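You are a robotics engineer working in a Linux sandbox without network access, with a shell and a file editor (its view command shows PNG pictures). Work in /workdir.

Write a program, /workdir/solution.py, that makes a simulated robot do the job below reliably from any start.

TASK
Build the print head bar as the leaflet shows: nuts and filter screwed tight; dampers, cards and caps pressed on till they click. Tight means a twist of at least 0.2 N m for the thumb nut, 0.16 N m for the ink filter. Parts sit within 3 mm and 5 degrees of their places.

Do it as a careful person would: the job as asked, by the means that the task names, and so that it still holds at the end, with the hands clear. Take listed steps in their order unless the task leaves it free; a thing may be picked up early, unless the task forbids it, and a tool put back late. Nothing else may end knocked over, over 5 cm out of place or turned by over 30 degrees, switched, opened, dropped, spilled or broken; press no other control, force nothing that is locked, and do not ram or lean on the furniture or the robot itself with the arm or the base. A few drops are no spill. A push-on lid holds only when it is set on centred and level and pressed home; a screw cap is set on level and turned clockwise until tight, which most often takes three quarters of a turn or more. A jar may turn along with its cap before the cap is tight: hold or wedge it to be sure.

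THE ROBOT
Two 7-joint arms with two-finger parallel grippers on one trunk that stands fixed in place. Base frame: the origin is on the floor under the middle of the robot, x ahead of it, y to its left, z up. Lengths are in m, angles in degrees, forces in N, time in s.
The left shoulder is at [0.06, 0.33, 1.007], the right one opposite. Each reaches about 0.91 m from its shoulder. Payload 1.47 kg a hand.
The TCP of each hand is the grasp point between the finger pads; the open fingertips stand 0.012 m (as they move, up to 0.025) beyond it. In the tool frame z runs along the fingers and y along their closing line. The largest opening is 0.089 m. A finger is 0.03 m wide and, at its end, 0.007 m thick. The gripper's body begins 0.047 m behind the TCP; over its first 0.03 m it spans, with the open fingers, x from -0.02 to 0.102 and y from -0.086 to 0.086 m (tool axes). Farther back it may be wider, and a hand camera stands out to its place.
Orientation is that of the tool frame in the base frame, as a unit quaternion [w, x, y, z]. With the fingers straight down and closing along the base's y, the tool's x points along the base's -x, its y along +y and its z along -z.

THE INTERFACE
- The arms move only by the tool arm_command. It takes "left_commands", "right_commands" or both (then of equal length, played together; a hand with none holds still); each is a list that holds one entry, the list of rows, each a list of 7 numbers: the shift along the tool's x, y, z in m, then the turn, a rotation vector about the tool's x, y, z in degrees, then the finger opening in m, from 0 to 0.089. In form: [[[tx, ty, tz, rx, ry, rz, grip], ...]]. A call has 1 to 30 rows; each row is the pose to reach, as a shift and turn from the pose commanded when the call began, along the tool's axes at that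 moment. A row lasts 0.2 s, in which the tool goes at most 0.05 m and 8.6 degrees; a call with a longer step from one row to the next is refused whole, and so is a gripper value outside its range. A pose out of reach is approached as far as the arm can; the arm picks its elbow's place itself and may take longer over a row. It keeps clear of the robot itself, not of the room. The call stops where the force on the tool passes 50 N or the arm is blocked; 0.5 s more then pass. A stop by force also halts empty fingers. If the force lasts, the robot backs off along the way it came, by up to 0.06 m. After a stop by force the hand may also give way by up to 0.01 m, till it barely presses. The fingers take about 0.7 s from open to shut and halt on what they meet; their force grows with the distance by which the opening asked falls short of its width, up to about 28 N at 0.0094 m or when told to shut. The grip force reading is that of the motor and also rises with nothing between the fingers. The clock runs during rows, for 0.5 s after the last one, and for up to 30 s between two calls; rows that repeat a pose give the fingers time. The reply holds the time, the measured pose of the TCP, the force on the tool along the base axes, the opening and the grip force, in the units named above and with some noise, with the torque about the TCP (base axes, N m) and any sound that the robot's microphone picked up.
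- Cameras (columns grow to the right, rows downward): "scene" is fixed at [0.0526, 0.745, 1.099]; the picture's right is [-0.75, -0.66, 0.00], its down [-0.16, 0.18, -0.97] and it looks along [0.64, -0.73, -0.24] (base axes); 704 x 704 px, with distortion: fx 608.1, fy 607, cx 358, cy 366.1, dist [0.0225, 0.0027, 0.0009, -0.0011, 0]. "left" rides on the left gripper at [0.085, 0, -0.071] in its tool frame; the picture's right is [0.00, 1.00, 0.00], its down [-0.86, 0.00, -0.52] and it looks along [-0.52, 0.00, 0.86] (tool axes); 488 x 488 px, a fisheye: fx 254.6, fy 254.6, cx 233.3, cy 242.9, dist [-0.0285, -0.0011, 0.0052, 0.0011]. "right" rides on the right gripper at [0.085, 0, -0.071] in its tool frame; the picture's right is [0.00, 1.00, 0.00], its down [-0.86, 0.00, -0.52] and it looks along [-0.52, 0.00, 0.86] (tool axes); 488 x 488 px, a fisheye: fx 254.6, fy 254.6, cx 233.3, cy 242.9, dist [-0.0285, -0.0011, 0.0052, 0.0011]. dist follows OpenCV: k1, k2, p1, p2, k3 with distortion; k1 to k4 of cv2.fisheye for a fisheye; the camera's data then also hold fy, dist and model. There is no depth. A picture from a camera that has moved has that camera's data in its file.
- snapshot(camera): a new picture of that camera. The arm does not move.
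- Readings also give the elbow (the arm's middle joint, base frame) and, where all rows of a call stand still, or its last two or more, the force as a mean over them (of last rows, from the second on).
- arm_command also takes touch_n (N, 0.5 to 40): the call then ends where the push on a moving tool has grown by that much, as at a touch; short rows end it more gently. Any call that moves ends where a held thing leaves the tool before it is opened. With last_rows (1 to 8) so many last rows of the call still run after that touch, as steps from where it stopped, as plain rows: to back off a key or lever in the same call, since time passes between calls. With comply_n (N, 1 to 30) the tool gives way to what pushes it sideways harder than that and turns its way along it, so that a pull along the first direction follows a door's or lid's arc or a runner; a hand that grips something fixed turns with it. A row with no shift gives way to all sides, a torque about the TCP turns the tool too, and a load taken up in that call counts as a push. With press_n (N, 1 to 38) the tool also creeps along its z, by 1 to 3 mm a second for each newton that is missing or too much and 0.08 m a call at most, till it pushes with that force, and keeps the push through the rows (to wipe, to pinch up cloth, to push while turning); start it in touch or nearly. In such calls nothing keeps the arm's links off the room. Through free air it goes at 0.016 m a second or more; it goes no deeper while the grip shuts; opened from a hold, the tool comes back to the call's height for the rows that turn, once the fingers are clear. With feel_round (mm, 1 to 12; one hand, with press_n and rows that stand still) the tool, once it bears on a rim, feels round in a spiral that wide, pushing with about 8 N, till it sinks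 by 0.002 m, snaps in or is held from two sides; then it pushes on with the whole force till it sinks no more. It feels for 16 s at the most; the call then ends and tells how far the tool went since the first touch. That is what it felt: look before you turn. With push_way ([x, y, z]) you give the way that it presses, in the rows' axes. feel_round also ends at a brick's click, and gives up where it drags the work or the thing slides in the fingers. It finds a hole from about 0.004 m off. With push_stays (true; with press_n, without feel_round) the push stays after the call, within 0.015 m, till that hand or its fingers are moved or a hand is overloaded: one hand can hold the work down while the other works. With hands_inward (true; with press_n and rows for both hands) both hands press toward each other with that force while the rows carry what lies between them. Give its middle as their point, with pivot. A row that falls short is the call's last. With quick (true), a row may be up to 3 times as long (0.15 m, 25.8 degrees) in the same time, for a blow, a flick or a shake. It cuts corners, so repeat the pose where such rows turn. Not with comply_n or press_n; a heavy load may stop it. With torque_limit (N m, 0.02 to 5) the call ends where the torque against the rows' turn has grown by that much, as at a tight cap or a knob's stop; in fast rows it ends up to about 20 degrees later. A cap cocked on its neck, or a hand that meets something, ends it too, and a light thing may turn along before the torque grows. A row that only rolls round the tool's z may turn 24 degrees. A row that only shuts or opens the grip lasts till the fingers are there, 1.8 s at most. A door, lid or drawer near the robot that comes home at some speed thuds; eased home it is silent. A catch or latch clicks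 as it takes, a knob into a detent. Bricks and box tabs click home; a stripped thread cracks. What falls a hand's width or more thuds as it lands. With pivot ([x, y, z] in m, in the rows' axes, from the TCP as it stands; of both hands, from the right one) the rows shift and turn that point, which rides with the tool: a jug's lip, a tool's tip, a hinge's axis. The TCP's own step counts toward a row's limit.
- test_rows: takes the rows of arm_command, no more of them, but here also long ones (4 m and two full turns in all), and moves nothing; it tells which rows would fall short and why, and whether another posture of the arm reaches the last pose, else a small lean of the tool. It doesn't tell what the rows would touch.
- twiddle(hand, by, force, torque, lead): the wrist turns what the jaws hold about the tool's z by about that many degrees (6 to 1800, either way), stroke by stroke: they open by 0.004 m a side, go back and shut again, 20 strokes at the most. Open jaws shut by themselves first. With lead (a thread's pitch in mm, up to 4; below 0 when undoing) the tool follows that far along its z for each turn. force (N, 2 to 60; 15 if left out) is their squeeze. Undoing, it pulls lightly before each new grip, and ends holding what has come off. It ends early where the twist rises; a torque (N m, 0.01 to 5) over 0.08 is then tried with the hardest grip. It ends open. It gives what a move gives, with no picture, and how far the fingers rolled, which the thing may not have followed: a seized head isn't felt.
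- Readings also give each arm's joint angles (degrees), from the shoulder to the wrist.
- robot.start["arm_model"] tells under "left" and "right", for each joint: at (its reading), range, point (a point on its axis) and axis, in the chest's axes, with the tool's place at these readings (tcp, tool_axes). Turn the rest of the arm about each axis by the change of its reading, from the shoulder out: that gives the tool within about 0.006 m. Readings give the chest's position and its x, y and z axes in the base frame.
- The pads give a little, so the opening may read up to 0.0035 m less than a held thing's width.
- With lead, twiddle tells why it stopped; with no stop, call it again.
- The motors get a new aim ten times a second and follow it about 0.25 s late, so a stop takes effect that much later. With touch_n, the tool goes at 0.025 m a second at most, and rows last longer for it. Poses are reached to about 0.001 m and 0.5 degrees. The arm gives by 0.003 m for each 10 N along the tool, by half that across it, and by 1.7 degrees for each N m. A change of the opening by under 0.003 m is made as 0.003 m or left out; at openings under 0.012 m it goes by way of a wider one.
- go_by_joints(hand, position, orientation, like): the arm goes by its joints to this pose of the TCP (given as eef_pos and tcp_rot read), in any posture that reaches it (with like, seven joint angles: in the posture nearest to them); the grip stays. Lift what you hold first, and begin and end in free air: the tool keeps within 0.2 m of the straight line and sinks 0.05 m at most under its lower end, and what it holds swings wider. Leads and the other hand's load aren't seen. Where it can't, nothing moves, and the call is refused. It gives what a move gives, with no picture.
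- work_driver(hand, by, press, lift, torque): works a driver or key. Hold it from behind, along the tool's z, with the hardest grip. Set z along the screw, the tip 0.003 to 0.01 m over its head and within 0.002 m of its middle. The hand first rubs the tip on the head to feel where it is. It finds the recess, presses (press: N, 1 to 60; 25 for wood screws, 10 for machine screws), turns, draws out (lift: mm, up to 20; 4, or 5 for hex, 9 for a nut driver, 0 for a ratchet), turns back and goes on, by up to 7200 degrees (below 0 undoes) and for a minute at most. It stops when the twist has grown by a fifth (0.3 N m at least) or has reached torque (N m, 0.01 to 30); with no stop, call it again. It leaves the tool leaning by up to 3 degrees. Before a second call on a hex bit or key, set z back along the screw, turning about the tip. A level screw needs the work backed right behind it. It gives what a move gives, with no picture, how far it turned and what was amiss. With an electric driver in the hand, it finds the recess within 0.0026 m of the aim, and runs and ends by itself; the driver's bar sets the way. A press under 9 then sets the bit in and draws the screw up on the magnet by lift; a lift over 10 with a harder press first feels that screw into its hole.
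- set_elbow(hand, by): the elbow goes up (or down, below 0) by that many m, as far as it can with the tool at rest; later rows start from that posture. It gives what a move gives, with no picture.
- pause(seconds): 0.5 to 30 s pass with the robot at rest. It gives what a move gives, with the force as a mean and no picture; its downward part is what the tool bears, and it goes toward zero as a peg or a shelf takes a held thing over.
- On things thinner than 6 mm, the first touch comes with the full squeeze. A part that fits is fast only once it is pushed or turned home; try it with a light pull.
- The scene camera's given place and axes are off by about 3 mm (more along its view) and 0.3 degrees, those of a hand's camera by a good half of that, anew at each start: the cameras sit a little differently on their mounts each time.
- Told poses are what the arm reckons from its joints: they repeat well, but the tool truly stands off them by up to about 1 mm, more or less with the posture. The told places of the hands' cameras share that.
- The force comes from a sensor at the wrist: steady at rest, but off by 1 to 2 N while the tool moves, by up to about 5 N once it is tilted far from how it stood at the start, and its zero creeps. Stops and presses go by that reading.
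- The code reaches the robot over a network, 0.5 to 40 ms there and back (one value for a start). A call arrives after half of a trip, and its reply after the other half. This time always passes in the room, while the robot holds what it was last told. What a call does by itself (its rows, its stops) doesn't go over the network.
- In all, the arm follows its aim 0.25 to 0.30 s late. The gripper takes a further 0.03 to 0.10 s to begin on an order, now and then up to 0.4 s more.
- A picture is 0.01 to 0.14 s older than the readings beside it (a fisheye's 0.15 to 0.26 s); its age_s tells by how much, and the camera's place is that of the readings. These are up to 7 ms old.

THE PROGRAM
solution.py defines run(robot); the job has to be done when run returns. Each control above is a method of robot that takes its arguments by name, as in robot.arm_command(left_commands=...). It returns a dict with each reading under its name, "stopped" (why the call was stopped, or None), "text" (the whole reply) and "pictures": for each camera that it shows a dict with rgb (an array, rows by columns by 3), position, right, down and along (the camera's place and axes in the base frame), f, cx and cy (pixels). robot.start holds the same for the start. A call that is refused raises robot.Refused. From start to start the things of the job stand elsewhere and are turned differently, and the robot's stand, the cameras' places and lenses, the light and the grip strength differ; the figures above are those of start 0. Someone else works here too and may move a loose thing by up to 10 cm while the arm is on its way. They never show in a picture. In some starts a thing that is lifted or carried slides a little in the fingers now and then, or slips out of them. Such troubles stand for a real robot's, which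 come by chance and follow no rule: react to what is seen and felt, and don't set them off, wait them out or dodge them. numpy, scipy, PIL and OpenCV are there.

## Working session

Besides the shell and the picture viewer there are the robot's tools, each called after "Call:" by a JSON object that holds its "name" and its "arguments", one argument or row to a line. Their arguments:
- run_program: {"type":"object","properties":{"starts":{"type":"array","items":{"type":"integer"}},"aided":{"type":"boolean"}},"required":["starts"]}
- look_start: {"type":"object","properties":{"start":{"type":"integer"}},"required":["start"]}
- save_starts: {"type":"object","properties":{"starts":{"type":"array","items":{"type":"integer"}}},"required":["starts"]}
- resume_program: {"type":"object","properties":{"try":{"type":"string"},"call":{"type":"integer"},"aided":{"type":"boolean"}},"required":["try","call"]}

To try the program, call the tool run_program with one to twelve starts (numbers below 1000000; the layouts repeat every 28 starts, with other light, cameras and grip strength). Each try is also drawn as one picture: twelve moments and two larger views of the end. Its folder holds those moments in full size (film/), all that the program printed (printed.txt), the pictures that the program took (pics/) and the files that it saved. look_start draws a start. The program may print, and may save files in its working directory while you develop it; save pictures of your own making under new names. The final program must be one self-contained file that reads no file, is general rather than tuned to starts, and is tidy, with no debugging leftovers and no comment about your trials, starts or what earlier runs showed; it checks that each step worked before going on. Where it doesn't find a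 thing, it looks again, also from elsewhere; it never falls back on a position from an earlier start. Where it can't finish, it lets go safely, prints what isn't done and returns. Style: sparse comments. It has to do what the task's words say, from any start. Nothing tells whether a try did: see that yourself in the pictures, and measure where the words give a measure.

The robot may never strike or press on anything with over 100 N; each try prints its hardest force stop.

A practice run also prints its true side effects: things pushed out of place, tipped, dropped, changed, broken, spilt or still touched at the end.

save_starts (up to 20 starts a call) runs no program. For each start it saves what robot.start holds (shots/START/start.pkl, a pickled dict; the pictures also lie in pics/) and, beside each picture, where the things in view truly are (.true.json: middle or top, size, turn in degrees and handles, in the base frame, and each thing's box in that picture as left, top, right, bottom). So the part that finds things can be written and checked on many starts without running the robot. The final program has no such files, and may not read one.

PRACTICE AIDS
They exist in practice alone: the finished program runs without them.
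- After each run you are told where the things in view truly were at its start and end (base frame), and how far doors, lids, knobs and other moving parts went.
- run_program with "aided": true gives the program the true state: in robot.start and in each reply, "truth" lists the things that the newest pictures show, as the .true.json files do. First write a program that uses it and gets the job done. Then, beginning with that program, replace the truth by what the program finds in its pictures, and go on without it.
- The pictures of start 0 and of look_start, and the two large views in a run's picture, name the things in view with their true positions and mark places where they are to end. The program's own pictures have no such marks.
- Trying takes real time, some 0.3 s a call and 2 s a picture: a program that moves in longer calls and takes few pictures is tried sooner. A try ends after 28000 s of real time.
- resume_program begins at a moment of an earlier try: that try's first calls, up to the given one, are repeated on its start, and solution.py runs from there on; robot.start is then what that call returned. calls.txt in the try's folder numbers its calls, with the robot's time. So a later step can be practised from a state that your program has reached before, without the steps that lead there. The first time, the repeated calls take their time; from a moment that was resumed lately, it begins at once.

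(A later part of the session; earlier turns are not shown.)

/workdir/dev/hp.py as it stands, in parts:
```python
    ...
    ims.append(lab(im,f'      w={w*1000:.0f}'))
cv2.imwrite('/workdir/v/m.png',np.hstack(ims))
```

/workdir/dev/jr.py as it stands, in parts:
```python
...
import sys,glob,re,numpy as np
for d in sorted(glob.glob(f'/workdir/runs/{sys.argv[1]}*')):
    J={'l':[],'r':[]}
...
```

Call:
{"name": "run_program", "arguments": {
  "starts": [1012,1013,1014,1015,1016,1017,1018,1019,1020,1021,1022,1023]
}}

```text
start 1012: the program ran to its end; ended at 1309 s after 602 calls; force stops 0; side effects: none; picture: runs/036_start1012/film.png
truly, at the start (base frame, m): print head middle [0.773, 0.398, 0.768], turned -98.0 degrees; print head middle [0.764, 0.332, 0.768], turned -98.0 degrees; print head middle [0.755, 0.267, 0.768], turned -98.0 degrees; print head middle [0.746, 0.202, 0.768], turned -98.0 degrees; clamp bridge middle [0.558, 0.092, 0.757], turned -82.0 degrees; ink heater middle [0.557, -0.23, 0.768], turned -114.0 degrees; level sensor middle [0.535, -0.282, 0.766], turned -114.0 degrees; ink damper middle [0.595, 0.376, 0.752], turned -68.0 degrees; ink damper middle [0.529, 0.258, 0.752], turned -70.0 degrees; ink damper middle [0.679, 0.275, 0.752], turned -85.0 degrees; ink damper middle [0.654, 0.201, 0.752], turned -113.0 degrees; thumb nut middle [0.534, 0.363, 0.755], turned -103.0 degrees; thumb nut middle [0.551, 0.306, 0.755], turned -115.0 degrees; driver card middle [0.808, -0.253, 0.77], turned -109.0 degrees; driver card middle [0.792, -0.298, 0.77], turned -109.0 degrees; driver card middle [0.776, -0.343, 0.77], turned -109.0 degrees
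truly, at the end (base frame, m): print head middle [0.672, 0.021, 0.776], turned -90.0 degrees; print head middle [0.672, -0.066, 0.776], turned -90.0 degrees; print head middle [0.706, 0.066, 0.776], turned -90.0 degrees; print head middle [0.707, -0.022, 0.776], turned -90.0 degrees; clamp bridge middle [0.69, -0.001, 0.789], turned -90.0 degrees; ink heater middle [0.631, 0.035, 0.79], turned -114.0 degrees; level sensor middle [0.631, -0.005, 0.788], turned -113.0 degrees; ink damper middle [0.672, 0.021, 0.805], turned -90.0 degrees; ink damper middle [0.672, -0.066, 0.805], turned -70.0 degrees; ink damper middle [0.706, 0.066, 0.805], turned -84.0 degrees; ink damper middle [0.707, -0.022, 0.805], turned -113.0 degrees; thumb nut middle [0.689, -0.118, 0.795], turned -129.0 degrees; thumb nut middle [0.689, 0.118, 0.795], turned -140.0 degrees; driver card middle [0.742, 0.066, 0.795], turned -90.0 degrees; driver card middle [0.742, 0.022, 0.796], turned -90.0 degrees; driver card middle [0.742, -0.022, 0.795], turned -90.0 degrees
The print head bar is built.

start 1013: the program ran to its end; ended at 1355 s after 609 calls; force stops 0; side effects: none; picture: runs/036_start1013/film.png
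truly, at the start (base frame, m): print head middle [0.772, 0.389, 0.768], turned -92.0 degrees; print head middle [0.771, 0.323, 0.768], turned -92.0 degrees; print head middle [0.769, 0.257, 0.768], turned -92.0 degrees; print head middle [0.767, 0.191, 0.768], turned -92.0 degrees; clamp bridge middle [0.574, -0.007, 0.757], turned -93.0 degrees; ink heater middle [0.531, -0.279, 0.768], turned -97.0 degrees; level sensor middle [0.524, -0.334, 0.766], turned -97.0 degrees; ink damper middle [0.634, 0.402, 0.752], turned -60.0 degrees; ink damper middle [0.52, 0.262, 0.752], turned -98.0 degrees; ink damper middle [0.707, 0.24, 0.752], turned -91.0 degrees; ink damper middle [0.639, 0.27, 0.752], turned -105.0 degrees; thumb nut middle [0.518, 0.327, 0.755], turned -104.0 degrees; thumb nut middle [0.576, 0.287, 0.755], turned -67.0 degrees; driver card middle [0.772, -0.187, 0.77], turned -105.0 degrees; driver card middle [0.76, -0.233, 0.77], turned -105.0 degrees; driver card middle [0.747, -0.28, 0.77], turned -105.0 degrees
truly, at the end (base frame, m): print head middle [0.672, 0.022, 0.776], turned -89.0 degrees; print head middle [0.672, -0.066, 0.776], turned -90.0 degrees; print head middle [0.707, 0.066, 0.776], turned -90.0 degrees; print head middle [0.707, -0.022, 0.776], turned -90.0 degrees; clamp bridge middle [0.689, 0.001, 0.789], turned -90.0 degrees; ink heater middle [0.631, 0.035, 0.79], turned -97.0 degrees; level sensor middle [0.631, -0.005, 0.788], turned -98.0 degrees; ink damper middle [0.672, 0.022, 0.805], turned -59.0 degrees; ink damper middle [0.672, -0.066, 0.805], turned -100.0 degrees; ink damper middle [0.707, -0.022, 0.805], turned -91.0 degrees; ink damper middle [0.707, 0.066, 0.805], turned -104.0 degrees; thumb nut middle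 [0.689, -0.118, 0.795], turned -130.0 degrees; thumb nut middle [0.689, 0.118, 0.795], turned -92.0 degrees; driver card middle [0.742, 0.066, 0.795], turned -90.0 degrees; driver card middle [0.742, 0.022, 0.795], turned -90.0 degrees; driver card middle [0.742, -0.022, 0.795], turned -90.0 degrees
The print head bar is built.

start 1014: the program ran to its end; ended at 1452 s after 665 calls; force stops 0; side effects: none; picture: runs/036_start1014/film.png
truly, at the start (base frame, m): print head middle [0.701, 0.429, 0.768], turned -74.0 degrees; print head middle [0.719, 0.365, 0.768], turned -74.0 degrees; print head middle [0.738, 0.302, 0.768], turned -74.0 degrees; print head middle [0.756, 0.238, 0.768], turned -74.0 degrees; clamp bridge middle [0.55, -0.006, 0.757], turned -94.0 degrees; ink heater middle [0.555, -0.198, 0.768], turned -84.0 degrees; level sensor middle [0.561, -0.253, 0.766], turned -84.0 degrees; ink damper middle [0.592, 0.419, 0.752], turned -104.0 degrees; ink damper middle [0.621, 0.322, 0.752], turned -93.0 degrees; ink damper middle [0.591, 0.194, 0.752], turned -67.0 degrees; ink damper middle [0.641, 0.24, 0.752], turned -105.0 degrees; thumb nut middle [0.549, 0.3, 0.755], turned -108.0 degrees; thumb nut middle [0.516, 0.171, 0.755], turned -95.0 degrees; driver card middle [0.747, -0.213, 0.77], turned -63.0 degrees; driver card middle [0.769, -0.256, 0.77], turned -63.0 degrees; driver card middle [0.791, -0.298, 0.77], turned -63.0 degrees
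truly, at the end (base frame, m): print head middle [0.671, 0.022, 0.776], turned -90.0 degrees; print head middle [0.671, -0.067, 0.776], turned -90.0 degrees; print head middle [0.706, 0.066, 0.776], turned -90.0 degrees; print head middle [0.706, -0.022, 0.776], turned -90.0 degrees; clamp bridge middle [0.689, 0.0, 0.789], turned -90.0 degrees; ink heater middle [0.63, 0.034, 0.79], turned -83.0 degrees; level sensor middle [0.63, -0.006, 0.788], turned -83.0 degrees; ink damper middle [0.671, 0.022, 0.805], turned -104.0 degrees; ink damper middle [0.671, -0.067, 0.805], turned -94.0 degrees; ink damper middle [0.706, -0.022, 0.805], turned -67.0 degrees; ink damper middle [0.706, 0.066, 0.805], turned -104.0 degrees; thumb nut middle [0.689, -0.118, 0.795], turned -134.0 degrees; thumb nut middle [0.689, 0.118, 0.795], turned -120.0 degrees; driver card middle [0.742, 0.066, 0.795], turned -90.0 degrees; driver card middle [0.742, 0.022, 0.795], turned -90.0 degrees; driver card middle [0.742, -0.022, 0.795], turned -90.0 degrees
The print head bar is built.

start 1015: the program ran to its end; ended at 1396 s after 593 calls; force stops 0; side effects: none; picture: runs/036_start1015/film.png
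truly, at the start (base frame, m): print head middle [0.744, 0.38, 0.768], turned -82.0 degrees; print head middle [0.754, 0.315, 0.768], turned -82.0 degrees; print head middle [0.763, 0.25, 0.768], turned -82.0 degrees; print head middle [0.773, 0.184, 0.768], turned -82.0 degrees; clamp bridge middle [0.561, -0.056, 0.757], turned -103.0 degrees; ink heater middle [0.581, -0.289, 0.768], turned -90.0 degrees; level sensor middle [0.581, -0.345, 0.766], turned -90.0 degrees; ink damper middle [0.609, 0.372, 0.752], turned -72.0 degrees; ink damper middle [0.689, 0.242, 0.752], turned -105.0 degrees; ink damper middle [0.573, 0.253, 0.752], turned -108.0 degrees; ink damper middle [0.545, 0.215, 0.752], turned -113.0 degrees; thumb nut middle [0.533, 0.304, 0.755], turned -119.0 degrees; thumb nut middle [0.587, 0.171, 0.755], turned -126.0 degrees; driver card middle [0.77, -0.211, 0.77], turned -90.0 degrees; driver card middle [0.77, -0.259, 0.77], turned -90.0 degrees; driver card middle [0.771, -0.307, 0.77], turned -90.0 degrees
truly, at the end (base frame, m): print head middle [0.672, 0.021, 0.776], turned -90.0 degrees; print head middle [0.672, -0.067, 0.776], turned -90.0 degrees; print head middle [0.707, 0.066, 0.776], turned -89.0 degrees; print head middle [0.707, -0.023, 0.776], turned -90.0 degrees; clamp bridge middle [0.689, -0.001, 0.789], turned -90.0 degrees; ink heater middle [0.632, 0.035, 0.79], turned -89.0 degrees; level sensor middle [0.632, -0.005, 0.788], turned -90.0 degrees; ink damper middle [0.672, 0.021, 0.805], turned -72.0 degrees; ink damper middle [0.707, -0.023, 0.805], turned -105.0 degrees; ink damper middle [0.672, -0.067, 0.805], turned -108.0 degrees; ink damper middle [0.707, 0.066, 0.805], turned -113.0 degrees; thumb nut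 middle [0.69, -0.118, 0.795], turned -146.0 degrees; thumb nut middle [0.689, 0.118, 0.795], turned -152.0 degrees; driver card middle [0.742, 0.066, 0.795], turned -90.0 degrees; driver card middle [0.742, 0.022, 0.795], turned -90.0 degrees; driver card middle [0.742, -0.022, 0.795], turned -90.0 degrees
The print head bar is built.

start 1016: the program ran to its end; ended at 1371 s after 594 calls; force stops 0; side effects: none; picture: runs/036_start1016/film.png
truly, at the start (base frame, m): print head middle [0.765, 0.412, 0.768], turned -90.0 degrees; print head middle [0.765, 0.346, 0.768], turned -90.0 degrees; print head middle [0.764, 0.28, 0.768], turned -90.0 degrees; print head middle [0.764, 0.214, 0.768], turned -90.0 degrees; clamp bridge middle [0.527, -0.004, 0.757], turned -88.0 degrees; ink heater middle [0.58, -0.216, 0.768], turned -102.0 degrees; level sensor middle [0.569, -0.271, 0.766], turned -102.0 degrees; ink damper middle [0.664, 0.393, 0.752], turned -78.0 degrees; ink damper middle [0.564, 0.24, 0.752], turned -95.0 degrees; ink damper middle [0.696, 0.269, 0.752], turned -126.0 degrees; ink damper middle [0.709, 0.232, 0.752], turned -95.0 degrees; thumb nut middle [0.562, 0.348, 0.755], turned -99.0 degrees; thumb nut middle [0.542, 0.292, 0.755], turned -77.0 degrees; driver card middle [0.756, -0.251, 0.77], turned -104.0 degrees; driver card middle [0.744, -0.297, 0.77], turned -104.0 degrees; driver card middle [0.733, -0.344, 0.77], turned -104.0 degrees
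truly, at the end (base frame, m): print head middle [0.672, 0.022, 0.776], turned -90.0 degrees; print head middle [0.672, -0.067, 0.776], turned -90.0 degrees; print head middle [0.707, 0.066, 0.776], turned -90.0 degrees; print head middle [0.707, -0.022, 0.776], turned -90.0 degrees; clamp bridge middle [0.689, 0.0, 0.789], turned -90.0 degrees; ink heater middle [0.631, 0.035, 0.79], turned -102.0 degrees; level sensor middle [0.631, -0.005, 0.788], turned -101.0 degrees; ink damper middle [0.672, 0.022, 0.805], turned -78.0 degrees; ink damper middle [0.672, -0.067, 0.805], turned -97.0 degrees; ink damper middle [0.707, 0.066, 0.805], turned -126.0 degrees; ink damper middle [0.707, -0.022, 0.805], turned -95.0 degrees; thumb nut middle [0.69, -0.118, 0.795], turned -127.0 degrees; thumb nut middle [0.689, 0.118, 0.795], turned -101.0 degrees; driver card middle [0.742, 0.066, 0.795], turned -90.0 degrees; driver card middle [0.742, 0.022, 0.795], turned -90.0 degrees; driver card middle [0.742, -0.022, 0.795], turned -90.0 degrees
The print head bar is built.

start 1017: the program ran to its end; ended at 1381 s after 605 calls; force stops 0; side effects: none; picture: runs/036_start1017/film.png
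truly, at the start (base frame, m): print head middle [0.714, 0.433, 0.768], turned -73.0 degrees; print head middle [0.733, 0.37, 0.768], turned -73.0 degrees; print head middle [0.752, 0.306, 0.768], turned -73.0 degrees; print head middle [0.771, 0.243, 0.768], turned -73.0 degrees; clamp bridge middle [0.549, 0.09, 0.757], turned -92.0 degrees; ink heater middle [0.568, -0.174, 0.768], turned -81.0 degrees; level sensor middle [0.576, -0.229, 0.766], turned -81.0 degrees; ink damper middle [0.559, 0.32, 0.752], turned -83.0 degrees; ink damper middle [0.633, 0.371, 0.752], turned -96.0 degrees; ink damper middle [0.628, 0.272, 0.752], turned -78.0 degrees; ink damper middle [0.583, 0.251, 0.752], turned -115.0 degrees; thumb nut middle [0.583, 0.371, 0.755], turned -121.0 degrees; thumb nut middle [0.638, 0.176, 0.755], turned -70.0 degrees; driver card middle [0.765, -0.218, 0.77], turned -69.0 degrees; driver card middle [0.782, -0.263, 0.77], turned -69.0 degrees; driver card middle [0.799, -0.308, 0.77], turned -69.0 degrees
truly, at the end (base frame, m): print head middle [0.672, 0.022, 0.776], turned -89.0 degrees; print head middle [0.672, -0.066, 0.776], turned -90.0 degrees; print head middle [0.707, 0.066, 0.776], turned -90.0 degrees; print head middle [0.707, -0.022, 0.776], turned -90.0 degrees; clamp bridge middle [0.69, 0.0, 0.789], turned -90.0 degrees; ink heater middle [0.632, 0.035, 0.79], turned -81.0 degrees; level sensor middle [0.631, -0.005, 0.788], turned -81.0 degrees; ink damper middle [0.672, -0.066, 0.805], turned -82.0 degrees; ink damper middle [0.672, 0.022, 0.805], turned -97.0 degrees; ink damper middle [0.707, 0.066, 0.805], turned -78.0 degrees; ink damper middle [0.707, -0.022, 0.805], turned -114.0 degrees; thumb nut middle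 [0.69, -0.118, 0.795], turned -146.0 degrees; thumb nut middle [0.689, 0.118, 0.795], turned -97.0 degrees; driver card middle [0.743, 0.066, 0.795], turned -90.0 degrees; driver card middle [0.743, 0.022, 0.795], turned -90.0 degrees; driver card middle [0.743, -0.022, 0.795], turned -89.0 degrees
The print head bar is built.

start 1018: the program ran to its end; ended at 1319 s after 605 calls; force stops 0; side effects: none; picture: runs/036_start1018/film.png
truly, at the start (base frame, m): print head middle [0.758, 0.392, 0.768], turned -76.0 degrees; print head middle [0.774, 0.328, 0.768], turned -76.0 degrees; print head middle [0.791, 0.264, 0.768], turned -76.0 degrees; print head middle [0.807, 0.2, 0.768], turned -76.0 degrees; clamp bridge middle [0.531, 0.006, 0.757], turned -88.0 degrees; ink heater middle [0.529, -0.272, 0.768], turned -64.0 degrees; level sensor middle [0.553, -0.323, 0.766], turned -64.0 degrees; ink damper middle [0.566, 0.374, 0.752], turned -58.0 degrees; ink damper middle [0.536, 0.264, 0.752], turned -74.0 degrees; ink damper middle [0.691, 0.175, 0.752], turned -96.0 degrees; ink damper middle [0.599, 0.226, 0.752], turned -55.0 degrees; thumb nut middle [0.691, 0.247, 0.755], turned -74.0 degrees; thumb nut middle [0.587, 0.314, 0.755], turned -85.0 degrees; driver card middle [0.789, -0.207, 0.77], turned -100.0 degrees; driver card middle [0.781, -0.255, 0.77], turned -100.0 degrees; driver card middle [0.773, -0.302, 0.77], turned -100.0 degrees
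truly, at the end (base frame, m): print head middle [0.672, 0.022, 0.776], turned -90.0 degrees; print head middle [0.671, -0.067, 0.776], turned -90.0 degrees; print head middle [0.706, 0.066, 0.776], turned -90.0 degrees; print head middle [0.707, -0.022, 0.776], turned -90.0 degrees; clamp bridge middle [0.689, 0.0, 0.789], turned -90.0 degrees; ink heater middle [0.631, 0.035, 0.79], turned -64.0 degrees; level sensor middle [0.631, -0.005, 0.788], turned -64.0 degrees; ink damper middle [0.672, 0.022, 0.805], turned -57.0 degrees; ink damper middle [0.671, -0.067, 0.805], turned -74.0 degrees; ink damper middle [0.707, -0.022, 0.805], turned -66.0 degrees; ink damper middle [0.706, 0.066, 0.805], turned -55.0 degrees; thumb nut middle [0.689, 0.118, 0.795], turned -100.0 degrees; thumb nut middle [0.689, -0.118, 0.795], turned -108.0 degrees; driver card middle [0.742, 0.066, 0.795], turned -90.0 degrees; driver card middle [0.742, 0.022, 0.795], turned -90.0 degrees; driver card middle [0.742, -0.022, 0.795], turned -90.0 degrees
The print head bar is built.

start 1019: the program ran to its end; ended at 1414 s after 621 calls; force stops 0; side effects: none; picture: runs/036_start1019/film.png
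truly, at the start (base frame, m): print head middle [0.715, 0.437, 0.768], turned -83.0 degrees; print head middle [0.723, 0.371, 0.768], turned -83.0 degrees; print head middle [0.731, 0.306, 0.768], turned -83.0 degrees; print head middle [0.739, 0.24, 0.768], turned -83.0 degrees; clamp bridge middle [0.539, 0.09, 0.757], turned -80.0 degrees; ink heater middle [0.53, -0.277, 0.768], turned -71.0 degrees; level sensor middle [0.548, -0.33, 0.766], turned -71.0 degrees; ink damper middle [0.558, 0.402, 0.752], turned -126.0 degrees; ink damper middle [0.636, 0.334, 0.752], turned -111.0 degrees; ink damper middle [0.628, 0.162, 0.752], turned -59.0 degrees; ink damper middle [0.661, 0.202, 0.752], turned -71.0 degrees; thumb nut middle [0.567, 0.342, 0.755], turned -75.0 degrees; thumb nut middle [0.568, 0.271, 0.755], turned -94.0 degrees; driver card middle [0.804, -0.245, 0.77], turned -101.0 degrees; driver card middle [0.794, -0.292, 0.77], turned -101.0 degrees; driver card middle [0.785, -0.34, 0.77], turned -101.0 degrees
truly, at the end (base frame, m): print head middle [0.672, 0.021, 0.776], turned -90.0 degrees; print head middle [0.672, -0.067, 0.776], turned -90.0 degrees; print head middle [0.707, 0.066, 0.776], turned -90.0 degrees; print head middle [0.707, -0.022, 0.776], turned -90.0 degrees; clamp bridge middle [0.689, 0.0, 0.789], turned -90.0 degrees; ink heater middle [0.631, 0.035, 0.79], turned -71.0 degrees; level sensor middle [0.631, -0.005, 0.788], turned -71.0 degrees; ink damper middle [0.672, 0.021, 0.805], turned -125.0 degrees; ink damper middle [0.672, -0.067, 0.805], turned -111.0 degrees; ink damper middle [0.707, -0.022, 0.805], turned -103.0 degrees; ink damper middle [0.707, 0.066, 0.805], turned -71.0 degrees; thumb nut middle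 [0.689, -0.118, 0.795], turned -102.0 degrees; thumb nut middle [0.69, 0.118, 0.795], turned -121.0 degrees; driver card middle [0.742, 0.066, 0.795], turned -91.0 degrees; driver card middle [0.742, 0.022, 0.795], turned -90.0 degrees; driver card middle [0.742, -0.022, 0.795], turned -90.0 degrees
Setback: the jaws missed the ink filter
Setback: the ink filter is not where it was
The print head bar is built.

start 1020: the program ran to its end; ended at 1357 s after 607 calls; force stops 0; side effects: none; picture: runs/036_start1020/film.png
truly, at the start (base frame, m): print head middle [0.7, 0.394, 0.768], turned -88.0 degrees; print head middle [0.702, 0.328, 0.768], turned -88.0 degrees; print head middle [0.705, 0.262, 0.768], turned -88.0 degrees; print head middle [0.707, 0.196, 0.768], turned -88.0 degrees; clamp bridge middle [0.558, 0.094, 0.757], turned -100.0 degrees; ink heater middle [0.543, -0.27, 0.768], turned -97.0 degrees; level sensor middle [0.537, -0.325, 0.766], turned -97.0 degrees; ink damper middle [0.611, 0.426, 0.752], turned -108.0 degrees; ink damper middle [0.638, 0.372, 0.752], turned -87.0 degrees; ink damper middle [0.643, 0.171, 0.752], turned -77.0 degrees; ink damper middle [0.615, 0.208, 0.752], turned -94.0 degrees; thumb nut middle [0.591, 0.337, 0.755], turned -75.0 degrees; thumb nut middle [0.564, 0.283, 0.755], turned -66.0 degrees; driver card middle [0.714, -0.233, 0.77], turned -93.0 degrees; driver card middle [0.712, -0.281, 0.77], turned -93.0 degrees; driver card middle [0.709, -0.329, 0.77], turned -93.0 degrees
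truly, at the end (base frame, m): print head middle [0.671, 0.021, 0.776], turned -90.0 degrees; print head middle [0.671, -0.066, 0.776], turned -90.0 degrees; print head middle [0.706, 0.065, 0.776], turned -90.0 degrees; print head middle [0.707, -0.022, 0.776], turned -91.0 degrees; clamp bridge middle [0.689, 0.0, 0.789], turned -90.0 degrees; ink heater middle [0.631, 0.035, 0.79], turned -97.0 degrees; level sensor middle [0.631, -0.005, 0.788], turned -97.0 degrees; ink damper middle [0.671, 0.021, 0.805], turned -108.0 degrees; ink damper middle [0.671, -0.066, 0.805], turned -86.0 degrees; ink damper middle [0.707, -0.022, 0.805], turned -77.0 degrees; ink damper middle [0.706, 0.065, 0.805], turned -94.0 degrees; thumb nut middle [0.689, -0.118, 0.795], turned -102.0 degrees; thumb nut middle [0.689, 0.118, 0.795], turned -92.0 degrees; driver card middle [0.742, 0.066, 0.795], turned -91.0 degrees; driver card middle [0.742, 0.022, 0.795], turned -90.0 degrees; driver card middle [0.742, -0.022, 0.795], turned -90.0 degrees
The print head bar is built.

start 1021: the program ran to its end; ended at 1515 s after 698 calls; force stops 0; side effects: none; picture: runs/036_start1021/film.png
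truly, at the start (base frame, m): print head middle [0.741, 0.43, 0.768], turned -98.0 degrees; print head middle [0.731, 0.364, 0.768], turned -98.0 degrees; print head middle [0.721, 0.299, 0.768], turned -98.0 degrees; print head middle [0.712, 0.234, 0.768], turned -98.0 degrees; clamp bridge middle [0.549, 0.063, 0.757], turned -87.0 degrees; ink heater middle [0.555, -0.3, 0.768], turned -105.0 degrees; level sensor middle [0.54, -0.354, 0.766], turned -105.0 degrees; ink damper middle [0.645, 0.372, 0.752], turned -59.0 degrees; ink damper middle [0.596, 0.326, 0.752], turned -62.0 degrees; ink damper middle [0.714, 0.169, 0.752], turned -61.0 degrees; ink damper middle [0.629, 0.169, 0.752], turned -84.0 degrees; thumb nut middle [0.537, 0.36, 0.755], turned -115.0 degrees; thumb nut middle [0.558, 0.242, 0.755], turned -99.0 degrees; driver card middle [0.716, -0.2, 0.77], turned -68.0 degrees; driver card middle [0.734, -0.245, 0.77], turned -68.0 degrees; driver card middle [0.752, -0.289, 0.77], turned -68.0 degrees
truly, at the end (base frame, m): print head middle [0.672, 0.022, 0.776], turned -90.0 degrees; print head middle [0.672, -0.067, 0.776], turned -90.0 degrees; print head middle [0.707, 0.066, 0.776], turned -90.0 degrees; print head middle [0.707, -0.022, 0.776], turned -90.0 degrees; clamp bridge middle [0.69, 0.0, 0.789], turned -90.0 degrees; ink heater middle [0.632, 0.035, 0.79], turned -105.0 degrees; level sensor middle [0.631, -0.005, 0.788], turned -105.0 degrees; ink damper middle [0.672, 0.022, 0.805], turned -58.0 degrees; ink damper middle [0.672, -0.067, 0.805], turned -61.0 degrees; ink damper middle [0.707, -0.022, 0.805], turned 14.0 degrees; ink damper middle [0.707, 0.066, 0.805], turned -83.0 degrees; thumb nut middle [0.69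, -0.118, 0.795], turned 154.0 degrees; thumb nut middle [0.689, 0.118, 0.795], turned -122.0 degrees; driver card middle [0.742, 0.066, 0.795], turned -90.0 degrees; driver card middle [0.742, 0.022, 0.795], turned -89.0 degrees; driver card middle [0.742, -0.022, 0.795], turned -90.0 degrees
Setback: the thumb nut slipped out of the fingers
Setback: the thumb nut slipped out of the fingers
Setback: the thumb nut slipped out of the fingers
The print head bar is built.

start 1022: the program ran to its end; ended at 1430 s after 651 calls; force stops 0; side effects: none; picture: runs/036_start1022/film.png
truly, at the start (base frame, m): print head middle [0.768, 0.428, 0.768], turned -89.0 degrees; print head middle [0.769, 0.362, 0.768], turned -89.0 degrees; print head middle [0.77, 0.296, 0.768], turned -89.0 degrees; print head middle [0.772, 0.23, 0.768], turned -89.0 degrees; clamp bridge middle [0.53, 0.059, 0.757], turned -81.0 degrees; ink heater middle [0.565, -0.236, 0.768], turned -80.0 degrees; level sensor middle [0.575, -0.291, 0.766], turned -80.0 degrees; ink damper middle [0.701, 0.437, 0.752], turned -64.0 degrees; ink damper middle [0.628, 0.344, 0.752], turned -65.0 degrees; ink damper middle [0.653, 0.264, 0.752], turned -93.0 degrees; ink damper middle [0.682, 0.193, 0.752], turned -100.0 degrees; thumb nut middle [0.534, 0.314, 0.755], turned -123.0 degrees; thumb nut middle [0.539, 0.249, 0.755], turned -97.0 degrees; driver card middle [0.734, -0.19, 0.77], turned -62.0 degrees; driver card middle [0.757, -0.232, 0.77], turned -62.0 degrees; driver card middle [0.779, -0.275, 0.77], turned -62.0 degrees
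truly, at the end (base frame, m): print head middle [0.672, 0.022, 0.776], turned -90.0 degrees; print head middle [0.672, -0.066, 0.776], turned -90.0 degrees; print head middle [0.707, 0.066, 0.776], turned -90.0 degrees; print head middle [0.707, -0.022, 0.776], turned -91.0 degrees; clamp bridge middle [0.69, -0.001, 0.789], turned -90.0 degrees; ink heater middle [0.631, 0.035, 0.79], turned -79.0 degrees; level sensor middle [0.631, -0.005, 0.788], turned -80.0 degrees; ink damper middle [0.672, 0.022, 0.805], turned -63.0 degrees; ink damper middle [0.672, -0.066, 0.805], turned -65.0 degrees; ink damper middle [0.707, 0.066, 0.805], turned -92.0 degrees; ink damper middle [0.707, -0.022, 0.805], turned -100.0 degrees; thumb nut middle [0.69, -0.118, 0.795], turned 130.0 degrees; thumb nut middle [0.69, 0.118, 0.795], turned -124.0 degrees; driver card middle [0.743, 0.066, 0.795], turned -90.0 degrees; driver card middle [0.743, 0.022, 0.795], turned -89.0 degrees; driver card middle [0.743, -0.022, 0.795], turned -89.0 degrees
The print head bar is built.

start 1023: the program ran to its end; ended at 1583 s after 715 calls; force stops 0; side effects: none; picture: runs/036_start1023/film.png
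truly, at the start (base frame, m): print head middle [0.791, 0.366, 0.768], turned -116.0 degrees; print head middle [0.762, 0.306, 0.768], turned -116.0 degrees; print head middle [0.733, 0.247, 0.768], turned -116.0 degrees; print head middle [0.705, 0.187, 0.768], turned -116.0 degrees; clamp bridge middle [0.58, 0.037, 0.757], turned -92.0 degrees; ink heater middle [0.539, -0.227, 0.768], turned -81.0 degrees; level sensor middle [0.548, -0.282, 0.766], turned -81.0 degrees; ink damper middle [0.537, 0.352, 0.752], turned -60.0 degrees; ink damper middle [0.629, 0.354, 0.752], turned -70.0 degrees; ink damper middle [0.595, 0.192, 0.752], turned -114.0 degrees; ink damper middle [0.547, 0.236, 0.752], turned -100.0 degrees; thumb nut middle [0.575, 0.303, 0.755], turned -119.0 degrees; thumb nut middle [0.513, 0.193, 0.755], turned -90.0 degrees; driver card middle [0.777, -0.22, 0.77], turned -104.0 degrees; driver card middle [0.765, -0.267, 0.77], turned -104.0 degrees; driver card middle [0.754, -0.313, 0.77], turned -104.0 degrees
truly, at the end (base frame, m): print head middle [0.672, 0.022, 0.776], turned -90.0 degrees; print head middle [0.672, -0.066, 0.776], turned -90.0 degrees; print head middle [0.707, 0.066, 0.776], turned -90.0 degrees; print head middle [0.707, -0.022, 0.776], turned -90.0 degrees; clamp bridge middle [0.689, 0.0, 0.789], turned -90.0 degrees; ink heater middle [0.631, 0.035, 0.79], turned -80.0 degrees; level sensor middle [0.631, -0.005, 0.788], turned -80.0 degrees; ink damper middle [0.672, 0.022, 0.805], turned -59.0 degrees; ink damper middle [0.672, -0.066, 0.805], turned -70.0 degrees; ink damper middle [0.707, -0.022, 0.805], turned -113.0 degrees; ink damper middle [0.707, 0.066, 0.805], turned -101.0 degrees; thumb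 nut middle [0.689, -0.118, 0.795], turned 113.0 degrees; thumb nut middle [0.689, 0.118, 0.795], turned -116.0 degrees; driver card middle [0.742, 0.066, 0.795], turned -90.0 degrees; driver card middle [0.742, 0.022, 0.795], turned -90.0 degrees; driver card middle [0.742, -0.022, 0.795], turned -90.0 degrees
Setback: the jaws missed the thumb nut
Setback: the thumb nut slipped out of the fingers
Setback: the ink damper slipped out of the fingers
The print head bar is built.
```

```bash
cd /workdir/dev; ls ../runs/036_start1012/film | tail -4; cat > endpics.py <<'E'
import glob,cv2,sys,numpy as np
ims=[]
for d in sorted(glob.glob(f'/workdir/runs/{sys.argv[1]}*')):
    f=[x for x in sorted(glob.glob(d+'/film/*.png')) if 'end' not in x.split('/')[-1]][-1]
    im=cv2.imread(f); s=im.shape[0]/704
    c=im[int(370*s):int(510*s),int(335*s):int(555*s)]
    c=(255*(c/255)**0.75).astype(np.uint8)
    c=cv2.resize(c,(418,266),interpolation=cv2.INTER_CUBIC)
    cv2.putText(c,d.split('start')[1],(4,16),0,.55,(0,255,255),1); ims.append(c)
while len(ims)%3: ims.append(ims[0]*0)
cv2.imwrite('/workdir/v/m.png',np.vstack([np.hstack(ims[i:i+3]) for i in range(0,len(ims),3)]))
E
python3 endpics.py 036
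```

```text
08_737s.png
09_908s.png
10_1179s.png
11_1309s.png
```

View /workdir/v/m.png

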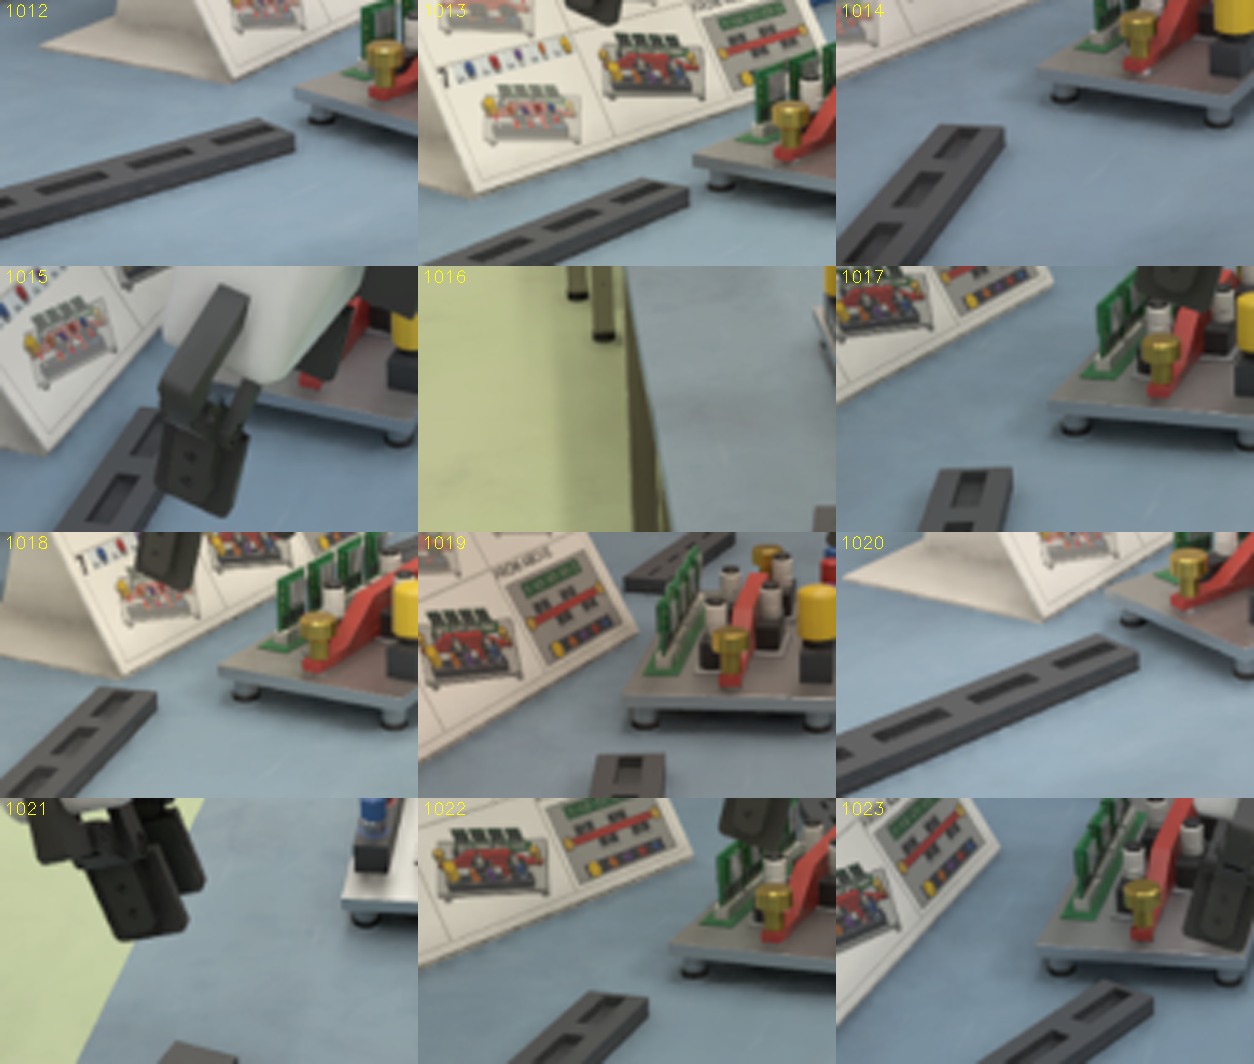

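```bash
cd /workdir; md5sum solution.py dev_bak036/solution_final.py; ls runs | grep '^036' ; ls runs/036_start1012 runs/036_start1012/film; ls runs/036_start1012/pics | tail -8; ls runs/036_start1012/pics | grep scene | tail; cat dev/endpics.py
```

```text
6a98de63cd0b2ea71e3f47361e4e3d83  solution.py
6a98de63cd0b2ea71e3f47361e4e3d83  dev_bak036/solution_final.py
036_start1012
036_start1013
036_start1014
036_start1015
036_start1016
036_start1017
036_start1018
036_start1019
036_start1020
036_start1021
036_start1022
036_start1023
runs/036_start1012:
calls.txt
film
film.png
pics
printed.txt
solution.py

runs/036_start1012/film:
00_0s.png
01_35s.png
02_76s.png
03_105s.png
04_148s.png
05_187s.png
06_262s.png
07_455s.png
08_737s.png
09_908s.png
10_1179s.png
11_1309s.png
611_right.json
611_right.png
628_left.json
628_left.png
638_left.json
638_left.png
649_left.json
649_left.png
000_scene.json
000_scene.png
import glob,cv2,sys,numpy as np
ims=[]
for d in sorted(glob.glob(f'/workdir/runs/{sys.argv[1]}*')):
    f=[x for x in sorted(glob.glob(d+'/film/*.png')) if 'end' not in x.split('/')[-1]][-1]
    im=cv2.imread(f); s=im.shape[0]/704
    c=im[int(370*s):int(510*s),int(335*s):int(555*s)]
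    c=(255*(c/255)**0.75).astype(np.uint8)
    c=cv2.resize(c,(418,266),interpolation=cv2.INTER_CUBIC)
    cv2.putText(c,d.split('start')[1],(4,16),0,.55,(0,255,255),1); ims.append(c)
while len(ims)%3: ims.append(ims[0]*0)
cv2.imwrite('/workdir/v/m.png',np.vstack([np.hstack(ims[i:i+3]) for i in range(0,len(ims),3)]))
```

```bash
cd /workdir; cat runs/036_start1012/pics/000_scene.json; echo; cat runs/036_start1012/pics/649_left.json; echo; tail -15 runs/036_start1012/printed.txt; tail -8 runs/036_start1012/calls.txt | cut -c1-200; python3 -c "
import cv2
for f in ['film/11_1309s.png','film.png']:
    print(cv2.imread('/workdir/runs/036_start1012/'+f).shape)"
```

```text
{"position": [-0.1321, 1.0223, 1.1911], "right": [-0.7618, -0.6478, 0.0], "down": [-0.175, 0.2058, -0.9628], "along": [0.6237, -0.7335, -0.2701], "f": 969.2, "cx": 358.0, "cy": 366.1, "fy": 967.3, "dist": [0.0225, 0.0027, 0.0009, -0.0011, 0], "model": "radial", "age_s": 0.051}
{"position": [0.588, 0.0114, 0.9381], "right": [-0.8715, 0.4901, -0.0128], "down": [0.4115, 0.7455, 0.5243], "along": [0.2666, 0.4516, -0.8514], "f": 254.6, "cx": 233.3, "cy": 242.9, "fy": 254.6, "dist": [-0.0285, -0.0011, 0.0052, 0.0011], "model": "fisheye", "age_s": 0.226}
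The print head bar is built.
595 1286.7 s twiddle
596 1298.3 s twiddle
597 1300.1 s arm_command
598 1301.3 s pause
599 1301.3 s snapshot
600 1303.3 s arm_command
601 1306.2 s go_by_joints
602 1308.7 s arm_command
(400, 640, 3)
(1000, 1280, 3)
```

View /workdir/runs/036_start1012/film.png

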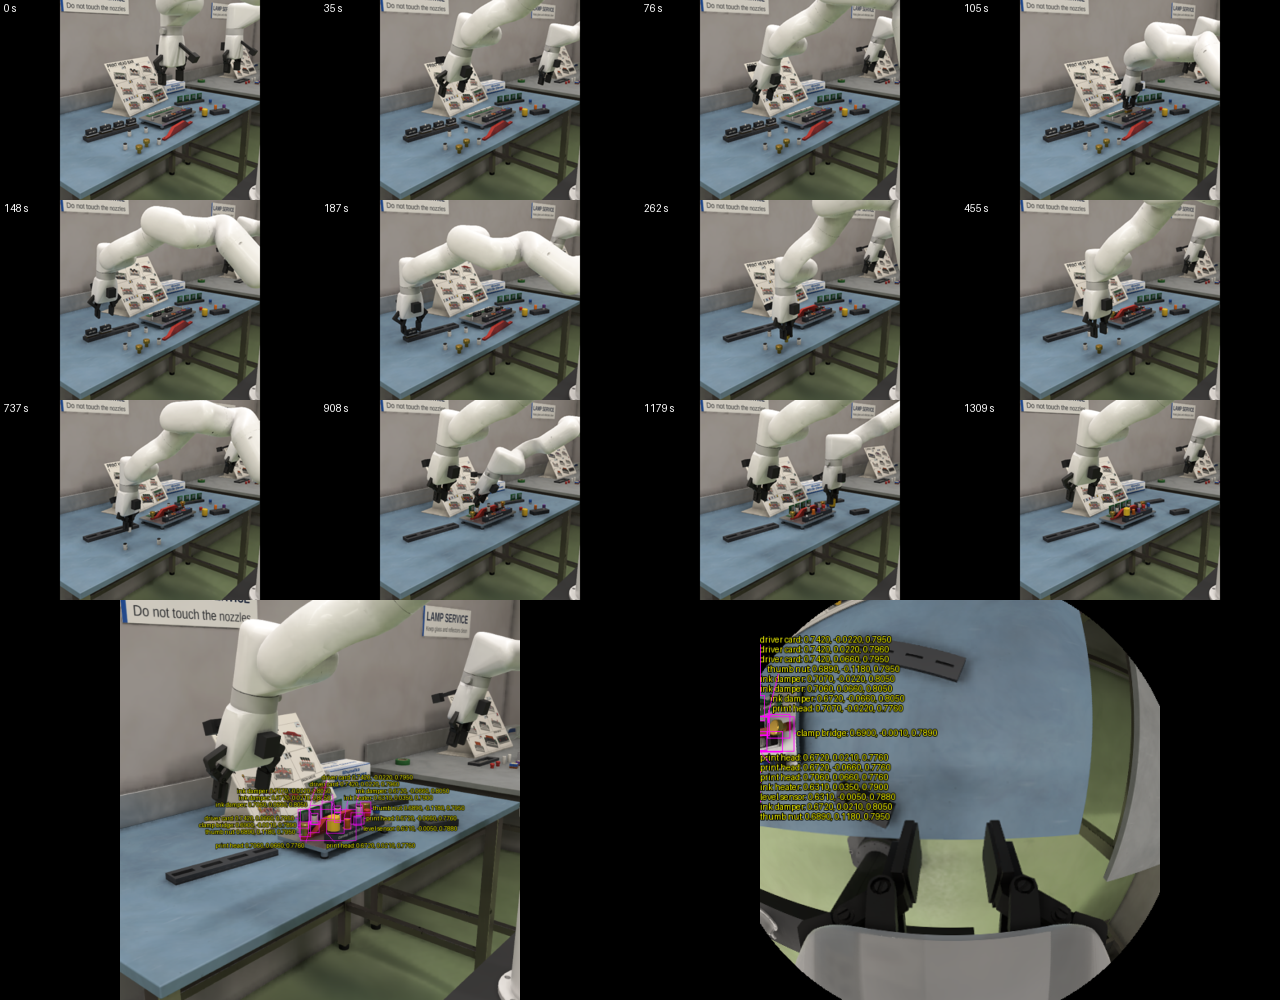

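```bash
cd /workdir; cat > dev/endpics2.py <<'E'
import glob,cv2,sys,json,numpy as np
def proj(c,P):
    R=np.array([c['right'],c['down'],c['along']]); q=(P-np.array(c['position']))@R.T
    r=np.hypot(q[...,0],q[...,1]); th=np.arctan2(r,q[...,2]); k=c['dist']
    td=th*(1+k[0]*th**2+k[1]*th**4+k[2]*th**6+k[3]*th**8)
    return (c['f']*td*q[...,0]/r+c['cx']).astype('f4'),(c['fy']*td*q[...,1]/r+c['cy']).astype('f4')
ims=[]
for d in sorted(glob.glob(f'/workdir/runs/{sys.argv[1]}*')):
    f=sorted(x for x in glob.glob(d+'/pics/*.png') if 'scene' not in x)[-1]
    im=cv2.imread(f)
    im=(255*(im/255)**0.7).astype(np.uint8)
    cv2.putText(im,d.split('start')[1]+' '+f.split('/')[-1],(4,16),0,.55,(0,255,255),1); ims.append(im[:400])
for j in range(2):
    g=ims[6*j:6*j+6]
    cv2.imwrite(f'/workdir/v/end036_{j}.png',np.vstack([np.hstack(g[:3]),np.hstack(g[3:])]))
E
python3 dev/endpics2.py 036
```

```text
(no output)
```

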